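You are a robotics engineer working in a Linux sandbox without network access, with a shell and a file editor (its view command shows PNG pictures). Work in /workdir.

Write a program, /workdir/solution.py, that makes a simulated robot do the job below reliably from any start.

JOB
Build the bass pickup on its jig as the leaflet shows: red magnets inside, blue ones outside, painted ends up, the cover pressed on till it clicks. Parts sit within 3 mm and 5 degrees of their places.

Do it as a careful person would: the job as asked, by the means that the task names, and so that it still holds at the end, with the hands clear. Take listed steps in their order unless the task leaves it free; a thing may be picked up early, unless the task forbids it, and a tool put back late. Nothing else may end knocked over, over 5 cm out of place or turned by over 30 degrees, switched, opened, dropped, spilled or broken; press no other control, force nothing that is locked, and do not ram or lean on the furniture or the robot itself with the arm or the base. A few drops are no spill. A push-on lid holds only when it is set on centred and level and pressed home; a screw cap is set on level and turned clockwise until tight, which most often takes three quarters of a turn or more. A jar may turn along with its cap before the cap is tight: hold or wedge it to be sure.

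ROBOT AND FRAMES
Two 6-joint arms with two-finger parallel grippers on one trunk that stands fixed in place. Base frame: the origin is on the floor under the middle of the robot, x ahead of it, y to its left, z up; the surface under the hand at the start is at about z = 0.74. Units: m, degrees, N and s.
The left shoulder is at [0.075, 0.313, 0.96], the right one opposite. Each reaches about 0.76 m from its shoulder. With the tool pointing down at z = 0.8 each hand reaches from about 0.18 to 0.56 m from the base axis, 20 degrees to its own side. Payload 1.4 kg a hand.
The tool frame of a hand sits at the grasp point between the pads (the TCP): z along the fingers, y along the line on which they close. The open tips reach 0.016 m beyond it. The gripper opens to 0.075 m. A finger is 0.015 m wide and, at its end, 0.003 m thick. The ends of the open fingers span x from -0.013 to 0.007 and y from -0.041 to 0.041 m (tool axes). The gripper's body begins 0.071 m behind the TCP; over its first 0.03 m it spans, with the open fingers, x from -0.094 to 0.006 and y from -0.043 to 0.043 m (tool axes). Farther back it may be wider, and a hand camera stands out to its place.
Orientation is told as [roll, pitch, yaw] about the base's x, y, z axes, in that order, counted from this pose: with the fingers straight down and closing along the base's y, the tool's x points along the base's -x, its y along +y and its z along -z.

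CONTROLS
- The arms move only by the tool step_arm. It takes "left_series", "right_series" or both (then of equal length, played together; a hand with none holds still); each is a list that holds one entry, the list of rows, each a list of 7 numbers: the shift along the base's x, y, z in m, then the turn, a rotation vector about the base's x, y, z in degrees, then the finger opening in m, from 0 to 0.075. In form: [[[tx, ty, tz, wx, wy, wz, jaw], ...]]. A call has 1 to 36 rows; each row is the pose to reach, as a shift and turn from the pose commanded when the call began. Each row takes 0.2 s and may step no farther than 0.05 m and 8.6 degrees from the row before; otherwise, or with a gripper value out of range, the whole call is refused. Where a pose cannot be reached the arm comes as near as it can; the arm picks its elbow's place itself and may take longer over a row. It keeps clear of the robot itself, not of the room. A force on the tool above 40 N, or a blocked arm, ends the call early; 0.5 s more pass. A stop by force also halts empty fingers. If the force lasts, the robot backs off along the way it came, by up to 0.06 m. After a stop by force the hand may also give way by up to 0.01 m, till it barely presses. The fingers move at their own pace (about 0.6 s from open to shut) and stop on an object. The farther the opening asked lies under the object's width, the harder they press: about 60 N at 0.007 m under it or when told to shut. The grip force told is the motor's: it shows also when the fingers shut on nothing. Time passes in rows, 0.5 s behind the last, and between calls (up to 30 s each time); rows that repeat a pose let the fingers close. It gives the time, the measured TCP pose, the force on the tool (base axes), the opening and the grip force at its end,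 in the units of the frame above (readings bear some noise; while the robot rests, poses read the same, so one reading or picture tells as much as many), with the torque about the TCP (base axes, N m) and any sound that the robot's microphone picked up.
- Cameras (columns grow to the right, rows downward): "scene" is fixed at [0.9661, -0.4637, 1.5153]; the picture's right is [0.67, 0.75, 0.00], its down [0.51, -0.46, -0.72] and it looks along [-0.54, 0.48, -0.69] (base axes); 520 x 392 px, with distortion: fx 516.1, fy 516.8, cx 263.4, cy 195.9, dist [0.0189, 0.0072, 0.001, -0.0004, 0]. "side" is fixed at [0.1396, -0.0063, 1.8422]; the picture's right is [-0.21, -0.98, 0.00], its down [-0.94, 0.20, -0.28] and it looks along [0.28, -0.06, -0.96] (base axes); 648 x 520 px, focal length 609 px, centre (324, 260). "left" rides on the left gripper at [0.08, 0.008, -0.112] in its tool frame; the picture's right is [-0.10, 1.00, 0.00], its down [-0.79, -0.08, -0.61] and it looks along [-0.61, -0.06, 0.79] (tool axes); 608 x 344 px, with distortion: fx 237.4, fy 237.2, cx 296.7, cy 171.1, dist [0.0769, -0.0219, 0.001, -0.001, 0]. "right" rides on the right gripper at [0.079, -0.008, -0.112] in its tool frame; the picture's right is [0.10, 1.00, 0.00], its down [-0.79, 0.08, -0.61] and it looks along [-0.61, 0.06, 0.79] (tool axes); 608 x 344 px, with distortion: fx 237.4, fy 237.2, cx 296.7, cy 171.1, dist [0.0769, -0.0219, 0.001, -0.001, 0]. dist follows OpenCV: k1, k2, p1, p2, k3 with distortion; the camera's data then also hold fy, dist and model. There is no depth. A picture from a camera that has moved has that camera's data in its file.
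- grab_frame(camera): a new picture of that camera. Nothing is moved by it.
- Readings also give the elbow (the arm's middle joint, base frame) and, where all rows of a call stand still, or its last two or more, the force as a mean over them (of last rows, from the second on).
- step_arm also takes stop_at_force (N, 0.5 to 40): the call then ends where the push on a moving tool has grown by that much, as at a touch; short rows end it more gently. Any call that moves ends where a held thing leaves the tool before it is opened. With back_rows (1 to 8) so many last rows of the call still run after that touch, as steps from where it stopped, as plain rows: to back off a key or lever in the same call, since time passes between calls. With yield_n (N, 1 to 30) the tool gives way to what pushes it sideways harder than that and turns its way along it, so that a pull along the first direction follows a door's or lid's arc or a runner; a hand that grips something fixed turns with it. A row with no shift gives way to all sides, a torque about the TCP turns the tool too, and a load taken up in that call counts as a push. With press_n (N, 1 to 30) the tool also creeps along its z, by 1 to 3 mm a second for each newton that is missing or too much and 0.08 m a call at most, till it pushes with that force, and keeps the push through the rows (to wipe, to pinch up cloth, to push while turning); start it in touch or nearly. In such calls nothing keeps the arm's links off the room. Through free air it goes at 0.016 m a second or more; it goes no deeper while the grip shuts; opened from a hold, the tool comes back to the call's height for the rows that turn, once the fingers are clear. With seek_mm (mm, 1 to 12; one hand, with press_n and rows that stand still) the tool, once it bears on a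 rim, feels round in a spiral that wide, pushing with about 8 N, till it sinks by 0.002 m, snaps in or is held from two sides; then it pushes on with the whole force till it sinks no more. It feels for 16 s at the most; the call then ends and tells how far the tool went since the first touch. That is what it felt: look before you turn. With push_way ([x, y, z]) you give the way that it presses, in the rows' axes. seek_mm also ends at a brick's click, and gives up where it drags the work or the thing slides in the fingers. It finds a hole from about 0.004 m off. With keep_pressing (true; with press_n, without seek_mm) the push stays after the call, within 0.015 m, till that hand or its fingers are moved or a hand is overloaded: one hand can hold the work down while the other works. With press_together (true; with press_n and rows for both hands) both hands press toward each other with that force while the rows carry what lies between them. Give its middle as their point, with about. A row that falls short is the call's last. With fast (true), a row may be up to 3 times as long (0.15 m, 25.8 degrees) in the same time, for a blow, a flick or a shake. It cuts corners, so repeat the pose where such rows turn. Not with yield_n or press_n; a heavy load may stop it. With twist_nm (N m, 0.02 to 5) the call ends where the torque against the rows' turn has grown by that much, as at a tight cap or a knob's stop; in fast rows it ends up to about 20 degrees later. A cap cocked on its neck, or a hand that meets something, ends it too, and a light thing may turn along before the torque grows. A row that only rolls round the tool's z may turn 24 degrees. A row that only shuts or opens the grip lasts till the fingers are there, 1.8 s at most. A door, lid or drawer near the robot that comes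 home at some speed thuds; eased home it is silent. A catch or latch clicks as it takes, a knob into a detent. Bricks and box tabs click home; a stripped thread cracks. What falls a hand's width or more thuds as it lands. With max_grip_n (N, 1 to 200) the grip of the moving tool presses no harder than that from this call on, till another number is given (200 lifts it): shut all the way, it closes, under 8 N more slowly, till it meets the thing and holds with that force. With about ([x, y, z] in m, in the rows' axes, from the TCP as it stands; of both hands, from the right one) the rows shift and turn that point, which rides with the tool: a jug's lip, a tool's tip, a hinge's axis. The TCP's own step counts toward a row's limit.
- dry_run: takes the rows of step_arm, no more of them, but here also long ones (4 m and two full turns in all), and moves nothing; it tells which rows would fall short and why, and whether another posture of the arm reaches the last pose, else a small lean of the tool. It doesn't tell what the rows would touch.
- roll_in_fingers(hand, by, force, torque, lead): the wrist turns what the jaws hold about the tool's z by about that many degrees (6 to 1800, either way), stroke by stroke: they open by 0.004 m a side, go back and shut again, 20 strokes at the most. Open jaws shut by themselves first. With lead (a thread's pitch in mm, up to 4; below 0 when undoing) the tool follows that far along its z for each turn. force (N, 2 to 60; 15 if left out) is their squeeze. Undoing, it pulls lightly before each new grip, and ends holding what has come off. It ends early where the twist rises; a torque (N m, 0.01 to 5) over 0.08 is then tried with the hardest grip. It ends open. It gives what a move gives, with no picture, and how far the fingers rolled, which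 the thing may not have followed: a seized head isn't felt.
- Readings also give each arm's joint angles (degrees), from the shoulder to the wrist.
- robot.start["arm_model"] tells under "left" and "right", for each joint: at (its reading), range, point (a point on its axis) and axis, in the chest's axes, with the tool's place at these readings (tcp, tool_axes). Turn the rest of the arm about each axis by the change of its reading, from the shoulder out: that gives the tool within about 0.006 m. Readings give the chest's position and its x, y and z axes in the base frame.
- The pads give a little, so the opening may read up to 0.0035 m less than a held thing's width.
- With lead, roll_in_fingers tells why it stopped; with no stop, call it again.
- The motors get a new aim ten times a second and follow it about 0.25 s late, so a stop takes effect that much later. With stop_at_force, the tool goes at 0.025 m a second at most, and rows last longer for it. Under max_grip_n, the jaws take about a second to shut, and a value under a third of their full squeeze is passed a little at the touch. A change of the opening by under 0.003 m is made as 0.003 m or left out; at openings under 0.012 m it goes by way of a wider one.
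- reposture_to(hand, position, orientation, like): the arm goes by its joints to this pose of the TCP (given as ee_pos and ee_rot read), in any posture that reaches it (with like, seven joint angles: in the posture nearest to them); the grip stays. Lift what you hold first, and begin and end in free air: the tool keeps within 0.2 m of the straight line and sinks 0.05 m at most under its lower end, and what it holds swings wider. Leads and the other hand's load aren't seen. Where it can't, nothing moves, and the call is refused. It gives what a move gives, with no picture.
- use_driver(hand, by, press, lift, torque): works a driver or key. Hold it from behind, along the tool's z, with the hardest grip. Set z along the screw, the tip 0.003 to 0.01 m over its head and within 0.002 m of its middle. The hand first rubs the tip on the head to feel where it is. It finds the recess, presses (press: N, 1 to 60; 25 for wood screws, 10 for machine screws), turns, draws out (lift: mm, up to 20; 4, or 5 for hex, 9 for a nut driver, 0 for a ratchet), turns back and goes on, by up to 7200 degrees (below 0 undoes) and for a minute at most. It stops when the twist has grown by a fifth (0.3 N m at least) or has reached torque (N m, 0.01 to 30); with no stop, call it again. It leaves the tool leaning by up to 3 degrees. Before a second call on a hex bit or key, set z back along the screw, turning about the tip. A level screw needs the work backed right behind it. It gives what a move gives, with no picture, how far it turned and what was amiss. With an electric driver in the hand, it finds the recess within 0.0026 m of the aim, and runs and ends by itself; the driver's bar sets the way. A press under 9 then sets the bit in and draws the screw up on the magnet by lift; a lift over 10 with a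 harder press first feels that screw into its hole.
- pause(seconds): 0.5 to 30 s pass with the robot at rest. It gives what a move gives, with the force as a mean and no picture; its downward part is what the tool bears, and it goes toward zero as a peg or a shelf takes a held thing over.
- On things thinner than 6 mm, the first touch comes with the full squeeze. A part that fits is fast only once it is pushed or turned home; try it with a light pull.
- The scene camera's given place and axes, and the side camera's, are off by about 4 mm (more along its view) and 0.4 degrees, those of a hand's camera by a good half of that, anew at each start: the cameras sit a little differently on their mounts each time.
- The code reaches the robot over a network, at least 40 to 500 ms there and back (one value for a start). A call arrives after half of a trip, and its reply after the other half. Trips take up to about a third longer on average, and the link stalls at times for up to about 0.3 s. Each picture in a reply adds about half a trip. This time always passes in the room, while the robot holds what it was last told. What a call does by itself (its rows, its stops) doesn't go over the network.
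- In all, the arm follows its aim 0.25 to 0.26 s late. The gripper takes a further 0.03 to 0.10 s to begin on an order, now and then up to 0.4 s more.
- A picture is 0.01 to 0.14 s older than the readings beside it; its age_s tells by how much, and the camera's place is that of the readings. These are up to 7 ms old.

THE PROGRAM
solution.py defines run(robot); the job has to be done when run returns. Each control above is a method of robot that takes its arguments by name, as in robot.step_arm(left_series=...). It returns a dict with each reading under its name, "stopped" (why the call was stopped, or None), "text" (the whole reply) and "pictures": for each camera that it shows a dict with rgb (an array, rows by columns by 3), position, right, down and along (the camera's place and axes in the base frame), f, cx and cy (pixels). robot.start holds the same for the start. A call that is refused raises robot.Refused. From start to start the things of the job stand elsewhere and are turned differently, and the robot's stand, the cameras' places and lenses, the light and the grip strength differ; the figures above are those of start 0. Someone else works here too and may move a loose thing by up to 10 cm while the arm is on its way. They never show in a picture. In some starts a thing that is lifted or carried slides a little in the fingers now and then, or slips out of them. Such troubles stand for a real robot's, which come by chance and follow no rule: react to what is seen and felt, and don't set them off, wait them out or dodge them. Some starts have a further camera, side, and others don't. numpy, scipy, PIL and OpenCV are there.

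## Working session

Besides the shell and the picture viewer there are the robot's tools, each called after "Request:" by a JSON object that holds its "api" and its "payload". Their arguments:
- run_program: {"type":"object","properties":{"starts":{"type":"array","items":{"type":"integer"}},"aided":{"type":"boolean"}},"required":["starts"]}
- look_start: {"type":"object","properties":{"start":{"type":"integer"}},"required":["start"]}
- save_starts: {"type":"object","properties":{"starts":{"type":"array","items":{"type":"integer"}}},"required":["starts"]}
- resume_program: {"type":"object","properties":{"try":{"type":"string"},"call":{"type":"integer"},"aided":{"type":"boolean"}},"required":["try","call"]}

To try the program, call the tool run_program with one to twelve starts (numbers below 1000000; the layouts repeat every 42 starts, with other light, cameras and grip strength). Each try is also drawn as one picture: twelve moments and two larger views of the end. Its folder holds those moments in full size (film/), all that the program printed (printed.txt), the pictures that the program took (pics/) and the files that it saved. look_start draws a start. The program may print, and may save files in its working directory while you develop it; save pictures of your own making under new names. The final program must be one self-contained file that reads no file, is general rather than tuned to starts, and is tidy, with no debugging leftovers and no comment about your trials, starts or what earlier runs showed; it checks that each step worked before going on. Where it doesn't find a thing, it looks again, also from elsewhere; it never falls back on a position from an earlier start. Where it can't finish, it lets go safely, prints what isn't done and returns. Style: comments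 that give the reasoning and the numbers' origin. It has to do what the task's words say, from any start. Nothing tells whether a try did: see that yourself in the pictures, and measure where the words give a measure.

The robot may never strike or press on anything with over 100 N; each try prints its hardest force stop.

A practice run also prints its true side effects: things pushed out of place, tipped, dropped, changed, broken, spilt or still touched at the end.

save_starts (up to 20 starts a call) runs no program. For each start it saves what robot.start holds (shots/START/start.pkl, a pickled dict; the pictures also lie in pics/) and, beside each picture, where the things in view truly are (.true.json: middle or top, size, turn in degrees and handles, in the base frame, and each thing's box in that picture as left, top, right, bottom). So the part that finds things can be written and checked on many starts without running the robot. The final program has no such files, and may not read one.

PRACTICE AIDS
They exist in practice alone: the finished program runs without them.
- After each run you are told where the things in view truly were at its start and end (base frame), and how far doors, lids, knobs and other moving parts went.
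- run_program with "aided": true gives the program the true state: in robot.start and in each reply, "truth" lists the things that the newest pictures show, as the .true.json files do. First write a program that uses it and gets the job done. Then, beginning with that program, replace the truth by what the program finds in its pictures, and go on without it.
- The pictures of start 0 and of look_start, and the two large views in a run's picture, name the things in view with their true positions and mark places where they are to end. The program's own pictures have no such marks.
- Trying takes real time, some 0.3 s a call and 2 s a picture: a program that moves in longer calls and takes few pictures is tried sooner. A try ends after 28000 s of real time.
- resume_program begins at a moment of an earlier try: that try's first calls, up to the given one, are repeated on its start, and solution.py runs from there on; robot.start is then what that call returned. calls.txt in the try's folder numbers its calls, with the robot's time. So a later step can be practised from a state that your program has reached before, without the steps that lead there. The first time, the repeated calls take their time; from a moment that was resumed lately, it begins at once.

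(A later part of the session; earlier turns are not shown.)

Request:
{"api": "run_program", "payload": {"starts": [224,225,226,227,228,229,230,231,232,233,234,235]}}

```text
start 224: the program ran to its end; ended at 674 s after 309 calls; force stops 0; side effects: none; picture: runs/043_start224/film.png
truly, at the start (base frame, m): brass baseplate middle [0.422, 0.027, 0.752], turned -84.0 degrees; copper coil middle [0.518, -0.268, 0.759], turned -81.0 degrees; short magnet middle [0.431, -0.248, 0.752], turned 158.0 degrees; tall magnet middle [0.43, -0.395, 0.753], turned -83.0 degrees; tall magnet middle [0.433, -0.33, 0.753], turned 149.0 degrees; short magnet middle [0.49, -0.381, 0.756], turned -90.0 degrees; top plate middle [0.527, 0.112, 0.759], turned 0.0 degrees; pickup cover middle [0.527, 0.042, 0.76], turned 0.0 degrees; magnet board middle [0.52, -0.315, 0.746], turned -90.0 degrees; pickup jig middle [0.52, -0.1, 0.753], turned -90.0 degrees; red patch lead middle [0.531, 0.409, 0.743]; red patch plug middle [0.51, 0.285, 0.747], turned -178.0 degrees; red patch plug middle [0.55, 0.285, 0.747], turned -178.0 degrees; pickup leaflet middle [0.684, -0.1, 0.883], turned -90.0 degrees; yellow patch plug middle [0.51, -0.486, 0.747], turned 2.0 degrees; green patch lead middle [0.61, 0.409, 0.743]
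truly, at the end (base frame, m): brass baseplate middle [0.519, -0.101, 0.763], turned -90.0 degrees; copper coil middle [0.519, -0.101, 0.768], turned 90.0 degrees; short magnet middle [0.52, -0.072, 0.773], turned 79.0 degrees; tall magnet middle [0.519, -0.111, 0.774], turned -161.0 degrees; tall magnet middle [0.519, -0.092, 0.774], turned 76.0 degrees; short magnet middle [0.519, -0.13, 0.773], turned 173.0 degrees; top plate middle [0.52, -0.101, 0.777], turned 89.0 degrees; pickup cover middle [0.519, -0.101, 0.771], turned 89.0 degrees; yellow patch plug middle [0.51, -0.486, 0.747], turned 2.0 degrees; magnet board middle [0.52, -0.315, 0.746], turned -90.0 degrees; red patch plug middle [0.51, 0.285, 0.747], turned -178.0 degrees; red patch lead middle [0.531, 0.409, 0.743]; yellow patch plug middle [0.55, -0.486, 0.747], turned 2.0 degrees; red patch plug middle [0.55, 0.285, 0.747], turned -178.0 degrees; blue patch plug middle [0.59, -0.486, 0.747], turned 2.0 degrees; yellow patch lead middle [0.53, -0.609, 0.743]
truly, parts that move: middle fret slides from 0 (shut) to 2 (open) mm: 0 at the start, 0 to 0 on the way, 0 at the end
The pickup is built and its cover has clicked.
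cpu 132 s, calls 309, t 673.5

start 225: the program ran to its end; ended at 622 s after 295 calls; force stops 0; side effects: none; picture: runs/043_start225/film.png
truly, at the start (base frame, m): brass baseplate middle [0.382, 0.312, 0.754], turned -90.0 degrees; copper coil middle [0.505, -0.165, 0.759], turned -90.0 degrees; short magnet middle [0.378, -0.107, 0.752], turned -50.0 degrees; tall magnet middle [0.485, -0.065, 0.753], turned 158.0 degrees; tall magnet middle [0.378, -0.248, 0.753], turned 49.0 degrees; short magnet middle [0.44, -0.231, 0.756], turned -90.0 degrees; top plate middle [0.477, 0.262, 0.759], turned 0.0 degrees; pickup cover middle [0.477, 0.192, 0.76], turned 0.0 degrees; pickup jig middle [0.47, 0.05, 0.753], turned -90.0 degrees; yellow patch plug middle [0.46, -0.335, 0.747], turned 2.0 degrees; yellow patch lead middle [0.48, -0.459, 0.743]; plate board middle [0.47, 0.265, 0.748], turned -90.0 degrees; yellow patch plug middle [0.5, -0.335, 0.747], turned 2.0 degrees; blue patch plug middle [0.54, -0.335, 0.747], turned 2.0 degrees; pickup leaflet middle [0.634, 0.05, 0.883], turned -90.0 degrees; blue patch lead middle [0.56, -0.459, 0.743]
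truly, at the end (base frame, m): brass baseplate middle [0.469, 0.049, 0.763], turned -90.0 degrees; copper coil middle [0.469, 0.049, 0.768], turned -90.0 degrees; short magnet middle [0.469, 0.02, 0.773], turned 103.0 degrees; tall magnet middle [0.469, 0.039, 0.774], turned -162.0 degrees; tall magnet middle [0.469, 0.059, 0.774], turned -25.0 degrees; short magnet middle [0.469, 0.078, 0.773], turned -165.0 degrees; top plate middle [0.469, 0.05, 0.777], turned -90.0 degrees; pickup cover middle [0.469, 0.049, 0.771], turned -90.0 degrees; yellow patch plug middle [0.46, -0.335, 0.747], turned 2.0 degrees; red patch plug middle [0.46, 0.435, 0.747], turned -178.0 degrees; yellow patch lead middle [0.48, -0.459, 0.743]; yellow patch plug middle [0.5, -0.335, 0.747], turned 2.0 degrees; red patch plug middle [0.5, 0.435, 0.747], turned -178.0 degrees; plate board middle [0.47, 0.265, 0.748], turned -90.0 degrees; blue patch plug middle [0.54, -0.335, 0.747], turned 2.0 degrees; red patch lead middle [0.48, 0.559, 0.743]
truly, parts that move: middle fret slides from 0 (shut) to 2 (open) mm: 0 at the start, 0 to 0 on the way, 0 at the end
Setback: the baseplate is not where it was
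The pickup is built and its cover has clicked.
cpu 114 s, calls 295, t 622.0

start 226: the program ran to its end; ended at 593 s after 287 calls; force stops 0; side effects: none; picture: runs/043_start226/film.png
truly, at the start (base frame, m): brass baseplate middle [0.414, 0.345, 0.762], turned 176.0 degrees; copper coil middle [0.505, -0.165, 0.759], turned -90.0 degrees; short magnet middle [0.51, -0.066, 0.752], turned -34.0 degrees; tall magnet middle [0.394, -0.245, 0.753], turned 160.0 degrees; tall magnet middle [0.44, -0.187, 0.758], turned -90.0 degrees; short magnet middle [0.378, -0.193, 0.752], turned 150.0 degrees; top plate middle [0.451, 0.263, 0.759], turned -5.0 degrees; pickup cover middle [0.445, 0.193, 0.76], turned -5.0 degrees; plate board middle [0.445, 0.266, 0.748], turned -95.0 degrees; yellow patch plug middle [0.46, -0.336, 0.747], turned 2.0 degrees; yellow patch lead middle [0.48, -0.459, 0.743]; yellow patch plug middle [0.5, -0.336, 0.747], turned 2.0 degrees; pickup jig middle [0.47, 0.05, 0.753], turned -90.0 degrees; red patch plug middle [0.46, 0.435, 0.747], turned -178.0 degrees; red patch plug middle [0.5, 0.435, 0.747], turned -178.0 degrees; blue patch plug middle [0.54, -0.336, 0.747], turned 2.0 degrees
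truly, at the end (base frame, m): brass baseplate middle [0.47, 0.049, 0.763], turned 90.0 degrees; copper coil middle [0.469, 0.049, 0.768], turned -90.0 degrees; short magnet middle [0.469, 0.019, 0.773], turned 136.0 degrees; tall magnet middle [0.469, 0.059, 0.774], turned 84.0 degrees; tall magnet middle [0.469, 0.039, 0.774], turned 59.0 degrees; short magnet middle [0.469, 0.078, 0.773], turned 165.0 degrees; top plate middle [0.47, 0.049, 0.777], turned -90.0 degrees; pickup cover middle [0.47, 0.049, 0.771], turned -91.0 degrees; yellow patch plug middle [0.46, -0.336, 0.747], turned 2.0 degrees; red patch plug middle [0.46, 0.435, 0.747], turned -178.0 degrees; yellow patch lead middle [0.48, -0.459, 0.743]; plate board middle [0.445, 0.267, 0.748], turned -95.0 degrees; yellow patch plug middle [0.5, -0.336, 0.747], turned 2.0 degrees; red patch plug middle [0.5, 0.435, 0.747], turned -178.0 degrees; blue patch plug middle [0.54, -0.336, 0.747], turned 2.0 degrees; red patch lead middle [0.481, 0.559, 0.743]
truly, parts that move: middle fret slides from 0 (shut) to 2 (open) mm: 0 at the start, 0 to 0 on the way, 0 at the end
The pickup is built and its cover has clicked.
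cpu 104 s, calls 287, t 592.6

start 227: the program ran to its end; ended at 825 s after 352 calls; force stops 0; side effects: none; picture: runs/043_start227/film.png
truly, at the start (base frame, m): brass baseplate middle [0.383, 0.212, 0.759], turned 8.0 degrees; copper coil middle [0.384, -0.348, 0.756], turned 171.0 degrees; short magnet middle [0.505, -0.169, 0.752], turned 52.0 degrees; tall magnet middle [0.383, -0.274, 0.753], turned 68.0 degrees; tall magnet middle [0.39, -0.31, 0.753], turned 12.0 degrees; short magnet middle [0.391, -0.23, 0.752], turned -101.0 degrees; top plate middle [0.46, 0.153, 0.759], turned 4.0 degrees; pickup cover middle [0.465, 0.083, 0.76], turned 4.0 degrees; magnet board middle [0.47, -0.265, 0.746], turned -90.0 degrees; plate board middle [0.453, 0.155, 0.748], turned -86.0 degrees; pickup jig middle [0.47, -0.05, 0.753], turned -90.0 degrees; red patch plug middle [0.46, 0.335, 0.747], turned -178.0 degrees; yellow patch plug middle [0.46, -0.436, 0.747], turned 2.0 degrees; red patch plug middle [0.5, 0.335, 0.747], turned -178.0 degrees; pickup leaflet middle [0.631, -0.033, 0.883], turned -90.0 degrees; yellow patch plug middle [0.5, -0.436, 0.747], turned 2.0 degrees
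truly, at the end (base frame, m): brass baseplate middle [0.47, -0.051, 0.763], turned -90.0 degrees; copper coil middle [0.47, -0.051, 0.768], turned -90.0 degrees; short magnet middle [0.47, -0.021, 0.773], turned -97.0 degrees; tall magnet middle [0.47, -0.041, 0.774], turned 0.0 degrees; tall magnet middle [0.47, -0.061, 0.774], turned -61.0 degrees; short magnet middle [0.47, -0.08, 0.773], turned -36.0 degrees; top plate middle [0.47, -0.051, 0.777], turned -90.0 degrees; pickup cover middle [0.47, -0.051, 0.771], turned -90.0 degrees; red patch plug middle [0.46, 0.335, 0.747], turned -178.0 degrees; yellow patch plug middle [0.46, -0.436, 0.747], turned 2.0 degrees; red patch lead middle [0.481, 0.459, 0.743]; red patch plug middle [0.5, 0.335, 0.747], turned -178.0 degrees; yellow patch plug middle [0.5, -0.436, 0.747], turned 2.0 degrees; magnet board middle [0.47, -0.265, 0.746], turned -90.0 degrees; green patch plug middle [0.54, 0.335, 0.747], turned -178.0 degrees; yellow patch lead middle [0.48, -0.559, 0.743]
truly, parts that move: middle fret slides from 0 (shut) to 2 (open) mm: 0 at the start, 0 to 0 on the way, 0 at the end
Setback: the baseplate slipped out of the fingers
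Setback: the blue magnet is not where it was
The pickup is built and its cover has clicked.
cpu 147 s, calls 352, t 824.7

start 228: the program ran to its end; ended at 590 s after 285 calls; force stops 0; side effects: none; picture: runs/043_start228/film.png
truly, at the start (base frame, m): brass baseplate middle [0.583, 0.208, 0.76], turned -171.0 degrees; copper coil middle [0.48, -0.236, 0.759], turned -14.0 degrees; short magnet middle [0.443, -0.293, 0.752], turned 56.0 degrees; tall magnet middle [0.525, -0.169, 0.753], turned -176.0 degrees; tall magnet middle [0.428, -0.328, 0.753], turned 10.0 degrees; short magnet middle [0.49, -0.331, 0.756], turned -90.0 degrees; top plate middle [0.527, 0.162, 0.759], turned 0.0 degrees; pickup cover middle [0.426, 0.246, 0.75], turned -90.0 degrees; plate board middle [0.52, 0.165, 0.748], turned -90.0 degrees; pickup jig middle [0.52, -0.05, 0.753], turned -90.0 degrees; yellow patch plug middle [0.51, -0.436, 0.747], turned 2.0 degrees; yellow patch lead middle [0.53, -0.559, 0.743]; yellow patch plug middle [0.55, -0.436, 0.747], turned 2.0 degrees; red patch plug middle [0.51, 0.335, 0.747], turned -178.0 degrees; blue patch plug middle [0.59, -0.436, 0.747], turned 2.0 degrees
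truly, at the end (base frame, m): brass baseplate middle [0.52, -0.05, 0.763], turned 90.0 degrees; copper coil middle [0.519, -0.049, 0.768], turned 90.0 degrees; short magnet middle [0.519, -0.079, 0.773], turned -170.0 degrees; tall magnet middle [0.519, -0.059, 0.774], turned -143.0 degrees; tall magnet middle [0.519, -0.04, 0.774], turned -134.0 degrees; short magnet middle [0.519, -0.02, 0.773], turned -14.0 degrees; top plate middle [0.519, -0.049, 0.777], turned -90.0 degrees; pickup cover middle [0.52, -0.05, 0.771], turned -90.0 degrees; red patch plug middle [0.51, 0.335, 0.747], turned -178.0 degrees; yellow patch plug middle [0.51, -0.436, 0.747], turned 2.0 degrees; red patch lead middle [0.531, 0.459, 0.743]; red patch plug middle [0.55, 0.335, 0.747], turned -178.0 degrees; yellow patch plug middle [0.55, -0.436, 0.747], turned 2.0 degrees; magnet board middle [0.522, -0.265, 0.746], turned -89.0 degrees; yellow patch lead middle [0.53, -0.559, 0.743]; green patch plug middle [0.59, 0.335, 0.747], turned -178.0 degrees
truly, parts that move: middle fret slides from 0 (shut) to 2 (open) mm: 0 at the start, 0 to 0 on the way, 0 at the end
The pickup is built and its cover has clicked.
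cpu 120 s, calls 285, t 590.3

start 229: the program ran to its end; ended at 932 s after 372 calls; force stops 0; side effects: none; picture: runs/043_start229/film.png
truly, at the start (base frame, m): brass baseplate middle [0.463, 0.3, 0.76], turned -177.0 degrees; copper coil middle [0.555, -0.215, 0.759], turned -90.0 degrees; short magnet middle [0.427, -0.128, 0.752], turned 114.0 degrees; tall magnet middle [0.46, -0.123, 0.753], turned 90.0 degrees; tall magnet middle [0.505, -0.121, 0.753], turned 164.0 degrees; short magnet middle [0.564, -0.309, 0.752], turned -114.0 degrees; top plate middle [0.527, 0.212, 0.759], turned 0.0 degrees; pickup cover middle [0.473, 0.143, 0.76], turned 158.0 degrees; plate board middle [0.52, 0.215, 0.748], turned -90.0 degrees; red patch plug middle [0.51, 0.385, 0.747], turned -178.0 degrees; yellow patch plug middle [0.51, -0.386, 0.747], turned 2.0 degrees; pickup jig middle [0.52, 0.0, 0.753], turned -90.0 degrees; red patch plug middle [0.55, 0.385, 0.747], turned -178.0 degrees; yellow patch lead middle [0.53, -0.509, 0.743]; yellow patch plug middle [0.55, -0.386, 0.747], turned 2.0 degrees; green patch plug middle [0.59, 0.385, 0.747], turned -178.0 degrees
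truly, at the end (base frame, m): brass baseplate middle [0.52, 0.0, 0.763], turned 90.0 degrees; copper coil middle [0.52, 0.0, 0.768], turned -90.0 degrees; short magnet middle [0.519, -0.029, 0.773], turned -18.0 degrees; tall magnet middle [0.519, 0.01, 0.774], turned 162.0 degrees; tall magnet middle [0.519, -0.01, 0.774], turned -32.0 degrees; short magnet middle [0.519, 0.029, 0.773], turned 133.0 degrees; top plate middle [0.52, 0.0, 0.777], turned -89.0 degrees; pickup cover middle [0.52, 0.0, 0.771], turned 91.0 degrees; red patch plug middle [0.51, 0.385, 0.747], turned -178.0 degrees; yellow patch plug middle [0.51, -0.386, 0.747], turned 2.0 degrees; red patch plug middle [0.55, 0.385, 0.747], turned -178.0 degrees; red patch lead middle [0.531, 0.509, 0.743]; yellow patch plug middle [0.55, -0.386, 0.747], turned 2.0 degrees; yellow patch lead middle [0.53, -0.509, 0.743]; plate board middle [0.52, 0.215, 0.748], turned -90.0 degrees; green patch plug middle [0.59, 0.385, 0.747], turned -178.0 degrees
truly, parts that move: middle fret slides from 0 (shut) to 2 (open) mm: 0 at the start, 0 to 0 on the way, 0 at the end
Setback: the red magnet lies so in the hand that it can't go to its seat
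The pickup is built and its cover has clicked.
cpu 123 s, calls 372, t 931.3

start 230: the program ran to its end; ended at 883 s after 360 calls; force stops 0; side effects: none; picture: runs/043_start230/film.png
truly, at the start (base frame, m): brass baseplate middle [0.488, 0.351, 0.757], turned -163.0 degrees; copper coil middle [0.534, -0.182, 0.759], turned 174.0 degrees; short magnet middle [0.546, -0.143, 0.756], turned -90.0 degrees; tall magnet middle [0.497, -0.061, 0.753], turned -127.0 degrees; tall magnet middle [0.49, -0.127, 0.753], turned -57.0 degrees; short magnet middle [0.546, -0.231, 0.756], turned -90.0 degrees; top plate middle [0.577, 0.262, 0.759], turned 0.0 degrees; pickup cover middle [0.577, 0.192, 0.76], turned 0.0 degrees; pickup jig middle [0.57, 0.05, 0.753], turned -90.0 degrees; yellow patch plug middle [0.56, -0.336, 0.747], turned 2.0 degrees; yellow patch lead middle [0.58, -0.459, 0.743]; plate board middle [0.57, 0.265, 0.748], turned -90.0 degrees; yellow patch plug middle [0.6, -0.336, 0.747], turned 2.0 degrees; blue patch plug middle [0.64, -0.336, 0.747], turned 2.0 degrees; blue patch lead middle [0.66, -0.459, 0.743]
truly, at the end (base frame, m): brass baseplate middle [0.57, 0.05, 0.763], turned -90.0 degrees; copper coil middle [0.569, 0.051, 0.768], turned -90.0 degrees; short magnet middle [0.569, 0.021, 0.773], turned -63.0 degrees; tall magnet middle [0.57, 0.06, 0.774], turned -107.0 degrees; tall magnet middle [0.569, 0.041, 0.774], turned -74.0 degrees; short magnet middle [0.57, 0.08, 0.773], turned -135.0 degrees; top plate middle [0.57, 0.05, 0.777], turned -92.0 degrees; pickup cover middle [0.57, 0.05, 0.771], turned -91.0 degrees; yellow patch plug middle [0.56, -0.336, 0.747], turned 2.0 degrees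; red patch plug middle [0.56, 0.435, 0.747], turned -178.0 degrees; yellow patch lead middle [0.58, -0.459, 0.743]; yellow patch plug middle [0.6, -0.336, 0.747], turned 2.0 degrees; plate board middle [0.57, 0.265, 0.748], turned -90.0 degrees; red patch plug middle [0.6, 0.435, 0.747], turned -178.0 degrees; red patch lead middle [0.581, 0.559, 0.743]; blue patch plug middle [0.64, -0.336, 0.747], turned 2.0 degrees
The pickup is built and its cover has clicked.
cpu 170 s, calls 360, t 883.3

start 231: the program ran to its end; ended at 532 s after 269 calls; force stops 0; side effects: none; picture: runs/043_start231/film.png
truly, at the start (base frame, m): brass baseplate middle [0.46, 0.247, 0.764], turned 74.0 degrees; copper coil middle [0.476, -0.244, 0.759], turned 163.0 degrees; short magnet middle [0.391, -0.17, 0.752], turned -148.0 degrees; tall magnet middle [0.426, -0.36, 0.753], turned -177.0 degrees; tall magnet middle [0.456, -0.166, 0.753], turned 139.0 degrees; short magnet middle [0.393, -0.25, 0.752], turned -36.0 degrees; top plate middle [0.477, 0.162, 0.759], turned 0.0 degrees; pickup cover middle [0.477, 0.092, 0.76], turned 0.0 degrees; magnet board middle [0.47, -0.265, 0.746], turned -90.0 degrees; pickup jig middle [0.47, -0.05, 0.753], turned -90.0 degrees; pickup leaflet middle [0.634, -0.05, 0.883], turned -90.0 degrees; red patch lead middle [0.481, 0.459, 0.743]; red patch plug middle [0.46, 0.335, 0.747], turned -178.0 degrees; yellow patch plug middle [0.46, -0.436, 0.747], turned 2.0 degrees; yellow patch plug middle [0.5, -0.436, 0.747], turned 2.0 degrees; red patch plug middle [0.5, 0.335, 0.747], turned -178.0 degrees
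truly, at the end (base frame, m): brass baseplate middle [0.47, -0.051, 0.763], turned -90.0 degrees; copper coil middle [0.469, -0.05, 0.768], turned -90.0 degrees; short magnet middle [0.469, -0.021, 0.773], turned 136.0 degrees; tall magnet middle [0.47, -0.06, 0.774], turned 106.0 degrees; tall magnet middle [0.47, -0.041, 0.774], turned 66.0 degrees; short magnet middle [0.469, -0.08, 0.773], turned -110.0 degrees; top plate middle [0.469, -0.05, 0.777], turned -90.0 degrees; pickup cover middle [0.47, -0.051, 0.771], turned -89.0 degrees; yellow patch plug middle [0.46, -0.436, 0.747], turned 2.0 degrees; red patch plug middle [0.46, 0.335, 0.747], turned -178.0 degrees; red patch lead middle [0.481, 0.459, 0.743]; yellow patch plug middle [0.5, -0.436, 0.747], turned 2.0 degrees; red patch plug middle [0.5, 0.335, 0.747], turned -178.0 degrees; magnet board middle [0.47, -0.265, 0.746], turned -90.0 degrees; yellow patch lead middle [0.48, -0.559, 0.743]; blue patch plug middle [0.54, -0.436, 0.747], turned 2.0 degrees
truly, parts that move: middle fret slides from 0 (shut) to 2 (open) mm: 0 at the start, 0 to 0 on the way, 0 at the end
The pickup is built and its cover has clicked.
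cpu 99 s, calls 269, t 532.2

start 232: the program ran to its end; ended at 855 s after 408 calls; force stops 0; side effects: none; picture: runs/043_start232/film.png
truly, at the start (base frame, m): brass baseplate middle [0.525, 0.367, 0.762], turned 174.0 degrees; copper coil middle [0.594, -0.205, 0.758], turned -153.0 degrees; short magnet middle [0.603, -0.013, 0.752], turned 16.0 degrees; tall magnet middle [0.492, -0.208, 0.753], turned 51.0 degrees; tall magnet middle [0.48, -0.112, 0.753], turned -151.0 degrees; short magnet middle [0.478, -0.17, 0.752], turned -54.0 degrees; top plate middle [0.568, 0.313, 0.759], turned -3.0 degrees; pickup cover middle [0.508, 0.22, 0.758], turned 177.0 degrees; plate board middle [0.562, 0.316, 0.748], turned -93.0 degrees; pickup jig middle [0.57, 0.1, 0.753], turned -90.0 degrees; yellow patch lead middle [0.58, -0.409, 0.743]; yellow patch plug middle [0.56, -0.285, 0.747], turned 2.0 degrees; yellow patch plug middle [0.6, -0.285, 0.747], turned 2.0 degrees; red patch plug middle [0.56, 0.485, 0.747], turned -178.0 degrees; blue patch plug middle [0.64, -0.285, 0.747], turned 2.0 degrees; blue patch lead middle [0.66, -0.409, 0.743]
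truly, at the end (base frame, m): brass baseplate middle [0.569, 0.1, 0.763], turned -90.0 degrees; copper coil middle [0.569, 0.101, 0.768], turned -90.0 degrees; short magnet middle [0.569, 0.072, 0.772], turned -21.0 degrees; tall magnet middle [0.569, 0.091, 0.774], turned 106.0 degrees; tall magnet middle [0.569, 0.111, 0.774], turned -135.0 degrees; short magnet middle [0.569, 0.13, 0.772], turned 15.0 degrees; top plate middle [0.569, 0.1, 0.777], turned -90.0 degrees; pickup cover middle [0.569, 0.1, 0.771], turned -90.0 degrees; red patch plug middle [0.56, 0.485, 0.747], turned -178.0 degrees; plate board middle [0.562, 0.316, 0.748], turned -93.0 degrees; yellow patch plug middle [0.56, -0.285, 0.747], turned 2.0 degrees; yellow patch lead middle [0.58, -0.409, 0.743]; red patch plug middle [0.6, 0.485, 0.747], turned -178.0 degrees; yellow patch plug middle [0.6, -0.285, 0.747], turned 2.0 degrees; red patch lead middle [0.58, 0.609, 0.743]; green patch plug middle [0.64, 0.485, 0.747], turned -178.0 degrees
truly, parts that move: middle fret slides from 0 (shut) to 2 (open) mm: 0 at the start, 0 to 0 on the way, 0 at the end
Setback: the cover slipped out of the fingers
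The pickup is built and its cover has clicked.
cpu 142 s, calls 408, t 854.9

start 233: the program ran to its end; ended at 606 s after 276 calls; force stops 0; side effects: none; picture: runs/043_start233/film.png
truly, at the start (base frame, m): brass baseplate middle [0.402, 0.387, 0.76], turned 13.0 degrees; copper coil middle [0.378, -0.05, 0.754], turned -61.0 degrees; short magnet middle [0.393, -0.177, 0.752], turned 156.0 degrees; tall magnet middle [0.527, -0.023, 0.753], turned -80.0 degrees; tall magnet middle [0.477, -0.012, 0.753], turned 129.0 degrees; short magnet middle [0.389, -0.149, 0.752], turned 168.0 degrees; top plate middle [0.462, 0.312, 0.759], turned -1.0 degrees; pickup cover middle [0.407, 0.207, 0.756], turned -8.0 degrees; plate board middle [0.456, 0.315, 0.748], turned -91.0 degrees; yellow patch lead middle [0.48, -0.409, 0.743]; yellow patch plug middle [0.46, -0.286, 0.747], turned 2.0 degrees; red patch plug middle [0.46, 0.485, 0.747], turned -178.0 degrees; red patch plug middle [0.5, 0.485, 0.747], turned -178.0 degrees; yellow patch plug middle [0.5, -0.286, 0.747], turned 2.0 degrees; green patch plug middle [0.54, 0.485, 0.747], turned -178.0 degrees; pickup jig middle [0.47, 0.1, 0.753], turned -90.0 degrees
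truly, at the end (base frame, m): brass baseplate middle [0.47, 0.099, 0.763], turned -90.0 degrees; copper coil middle [0.469, 0.099, 0.768], turned -90.0 degrees; short magnet middle [0.469, 0.07, 0.772], turned 79.0 degrees; tall magnet middle [0.469, 0.09, 0.774], turned 165.0 degrees; tall magnet middle [0.469, 0.109, 0.774], turned -167.0 degrees; short magnet middle [0.469, 0.129, 0.772], turned -177.0 degrees; top plate middle [0.469, 0.099, 0.777], turned -90.0 degrees; pickup cover middle [0.47, 0.099, 0.771], turned -89.0 degrees; yellow patch plug middle [0.46, -0.286, 0.747], turned 2.0 degrees; yellow patch lead middle [0.48, -0.409, 0.743]; plate board middle [0.456, 0.315, 0.748], turned -91.0 degrees; red patch plug middle [0.46, 0.485, 0.747], turned -178.0 degrees; yellow patch plug middle [0.5, -0.286, 0.747], turned 2.0 degrees; red patch plug middle [0.5, 0.485, 0.747], turned -178.0 degrees; blue patch plug middle [0.54, -0.286, 0.747], turned 2.0 degrees; blue patch lead middle [0.56, -0.409, 0.743]
truly, parts that move: middle fret slides from 0 (shut) to 2 (open) mm: 0 at the start, 0 to 0 on the way, 0 at the end
The pickup is built and its cover has clicked.
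cpu 101 s, calls 276, t 606.0

start 234: the program ran to its end; ended at 622 s after 281 calls; force stops 0; side effects: none; picture: runs/043_start234/film.png
truly, at the start (base frame, m): brass baseplate middle [0.489, 0.292, 0.763], turned 11.0 degrees; copper coil middle [0.548, -0.295, 0.759], turned 110.0 degrees; short magnet middle [0.431, -0.139, 0.752], turned -29.0 degrees; tall magnet middle [0.5, -0.111, 0.753], turned 55.0 degrees; tall magnet middle [0.49, -0.237, 0.758], turned -90.0 degrees; short magnet middle [0.434, -0.294, 0.752], turned -53.0 degrees; top plate middle [0.527, 0.212, 0.759], turned 0.0 degrees; pickup cover middle [0.527, 0.142, 0.76], turned 0.0 degrees; yellow patch plug middle [0.51, -0.386, 0.747], turned 2.0 degrees; yellow patch lead middle [0.53, -0.509, 0.743]; yellow patch plug middle [0.55, -0.386, 0.747], turned 2.0 degrees; red patch plug middle [0.51, 0.385, 0.747], turned -178.0 degrees; red patch lead middle [0.531, 0.509, 0.743]; blue patch plug middle [0.59, -0.386, 0.747], turned 2.0 degrees; blue patch lead middle [0.61, -0.509, 0.743]; red patch plug middle [0.55, 0.385, 0.747], turned -178.0 degrees
truly, at the end (base frame, m): brass baseplate middle [0.52, -0.001, 0.763], turned -90.0 degrees; copper coil middle [0.52, 0.0, 0.768], turned -90.0 degrees; short magnet middle [0.52, -0.03, 0.773], turned 153.0 degrees; tall magnet middle [0.519, 0.009, 0.774], turned 78.0 degrees; tall magnet middle [0.519, -0.01, 0.774], turned 75.0 degrees; short magnet middle [0.52, 0.028, 0.773], turned -10.0 degrees; top plate middle [0.52, -0.001, 0.777], turned -90.0 degrees; pickup cover middle [0.52, -0.001, 0.771], turned -90.0 degrees; red patch plug middle [0.51, 0.385, 0.747], turned -178.0 degrees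; yellow patch plug middle [0.51, -0.386, 0.747], turned 2.0 degrees; red patch plug middle [0.55, 0.385, 0.747], turned -178.0 degrees; red patch lead middle [0.531, 0.509, 0.743]; yellow patch lead middle [0.53, -0.509, 0.743]; yellow patch plug middle [0.55, -0.386, 0.747], turned 2.0 degrees; plate board middle [0.52, 0.215, 0.748], turned -90.0 degrees; green patch plug middle [0.59, 0.385, 0.747], turned -178.0 degrees
truly, parts that move: middle fret slides from 0 (shut) to 2 (open) mm: 0 at the start, 0 to 0 on the way, 0 at the end
The pickup is built and its cover has clicked.
cpu 93 s, calls 281, t 622.3

start 235: the program ran to its end; ended at 601 s after 298 calls; force stops 0; side effects: none; picture: runs/043_start235/film.png
truly, at the start (base frame, m): brass baseplate middle [0.523, 0.235, 0.764], turned 16.0 degrees; copper coil middle [0.511, -0.223, 0.759], turned 119.0 degrees; short magnet middle [0.567, -0.17, 0.752], turned -84.0 degrees; tall magnet middle [0.431, -0.251, 0.753], turned -2.0 degrees; tall magnet middle [0.578, -0.356, 0.753], turned -66.0 degrees; short magnet middle [0.49, -0.331, 0.756], turned -90.0 degrees; top plate middle [0.517, 0.143, 0.759], turned 0.0 degrees; pickup cover middle [0.517, 0.073, 0.76], turned 0.0 degrees; red patch plug middle [0.51, 0.335, 0.747], turned -178.0 degrees; red patch lead middle [0.531, 0.459, 0.743]; yellow patch plug middle [0.51, -0.436, 0.747], turned 2.0 degrees; red patch plug middle [0.55, 0.335, 0.747], turned -178.0 degrees; yellow patch lead middle [0.53, -0.559, 0.743]; yellow patch plug middle [0.55, -0.436, 0.747], turned 2.0 degrees; green patch plug middle [0.59, 0.335, 0.747], turned -178.0 degrees; green patch lead middle [0.61, 0.459, 0.743]
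truly, at the end (base frame, m): brass baseplate middle [0.519, -0.05, 0.763], turned -90.0 degrees; copper coil middle [0.519, -0.049, 0.768], turned -90.0 degrees; short magnet middle [0.519, -0.02, 0.773], turned 80.0 degrees; tall magnet middle [0.519, -0.059, 0.774], turned 139.0 degrees; tall magnet middle [0.519, -0.039, 0.774], turned -32.0 degrees; short magnet middle [0.519, -0.078, 0.773], turned 45.0 degrees; top plate middle [0.519, -0.049, 0.777], turned -90.0 degrees; pickup cover middle [0.519, -0.05, 0.771], turned -89.0 degrees; red patch plug middle [0.51, 0.335, 0.747], turned -178.0 degrees; yellow patch plug middle [0.51, -0.436, 0.747], turned 2.0 degrees; red patch lead middle [0.531, 0.459, 0.743]; red patch plug middle [0.55, 0.335, 0.747], turned -178.0 degrees; yellow patch plug middle [0.55, -0.436, 0.747], turned 2.0 degrees; magnet board middle [0.52, -0.266, 0.746], turned -90.0 degrees; yellow patch lead middle [0.53, -0.559, 0.743]; green patch plug middle [0.59, 0.335, 0.747], turned -178.0 degrees
truly, parts that move: middle fret slides from 0 (shut) to 2 (open) mm: 0 at the start, 0 to 0 on the way, 0 at the end
The pickup is built and its cover has clicked.
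cpu 97 s, calls 298, t 601.4
```

```bash
cd /workdir && ls && cat build.sh
```

```text
__pycache__
_all.py
ba.py
ba1.pkl
ba2.pkl
ba2.py
build.sh
cal.py
cmp.py
col.pkl
crop.py
dev.py
devwrap.py
e1.py
e2.py
e3.py
e4.py
e5.py
e6.py
e_wrap.py
ed.py
err.pkl
exp_common.py
fc.py
frozen
g.py
jt.py
kin0.py
lyset.py
mc.py
mk_sv.sh
mk_truth.py
mont.py
near.py
nt.sh
o1
o2
out
p1.py
p2.py
p3.py
p4.py
p5.py
p6.py
pics
reg.pkl
replay.py
rp.py
runs
shots
sol_015.py
sol_024.py
solution.py
src
src_026
src_027
src_030
src_031
src_032
src_034
src_035
src_038
src_041
src_042
src_043
st.py
start0
svl.py
t1.py
t10.py
t11.py
t12.py
t13.py
t14.py
t15.py
t16.py
t17.py
t18.py
t19.py
t2.py
t20.py
t21.py
t22.py
t23.py
t24.py
t25.py
t26.py
t27.py
t28.py
t29.py
t3.py
t30.py
t31.py
t32.py
t33.py
t34.py
t35.py
t36.py
t37.py
t38.py
t39.py
t4.py
t40.py
t41.py
t42.py
t43.py
t44.py
t45.py
t46.py
t47.py
t48.py
t49.py
t5.py
t50.py
t51.py
t52.py
t53.py
t54.py
t55.py
t56.py
t57.py
t58.py
t59.py
t6.py
t60.py
t61.py
t62.py
t63.py
t64.py
t65.py
t66.py
t67.py
t68.py
t69.py
t7.py
t70.py
t71.py
t8.py
t9.py
tab.py
th.sh
truth.pkl
v
vis0.py
#!/bin/bash
# build.sh [final]: concatenates the pieces into solution.py (with the logging wrapper unless final)
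cd /workdir
if [ "$1" = final ]; then cat src/[0-9]*.py | grep -v -E '^ *note(_fit|_swell)?\(' > solution.py; else cat src/[0-9]*.py devwrap.py > solution.py; fi
python3 -m py_compile solution.py && wc -l solution.py
```

```bash
cd /workdir && ./build.sh final && python t70.py && grep -n -i -E "note|trial|start [0-9]|run [0-9]|debug|earlier|TODO|open\(|pickle|imwrite|truth" solution.py | head -40
```

```text
2004 solution.py
1053:        """Notes a thing at a pose that is known, within the covariance, relative to another."""
1952:        """Notes that a part sits in its seat, which then tells its pose best. Only the top plate
```

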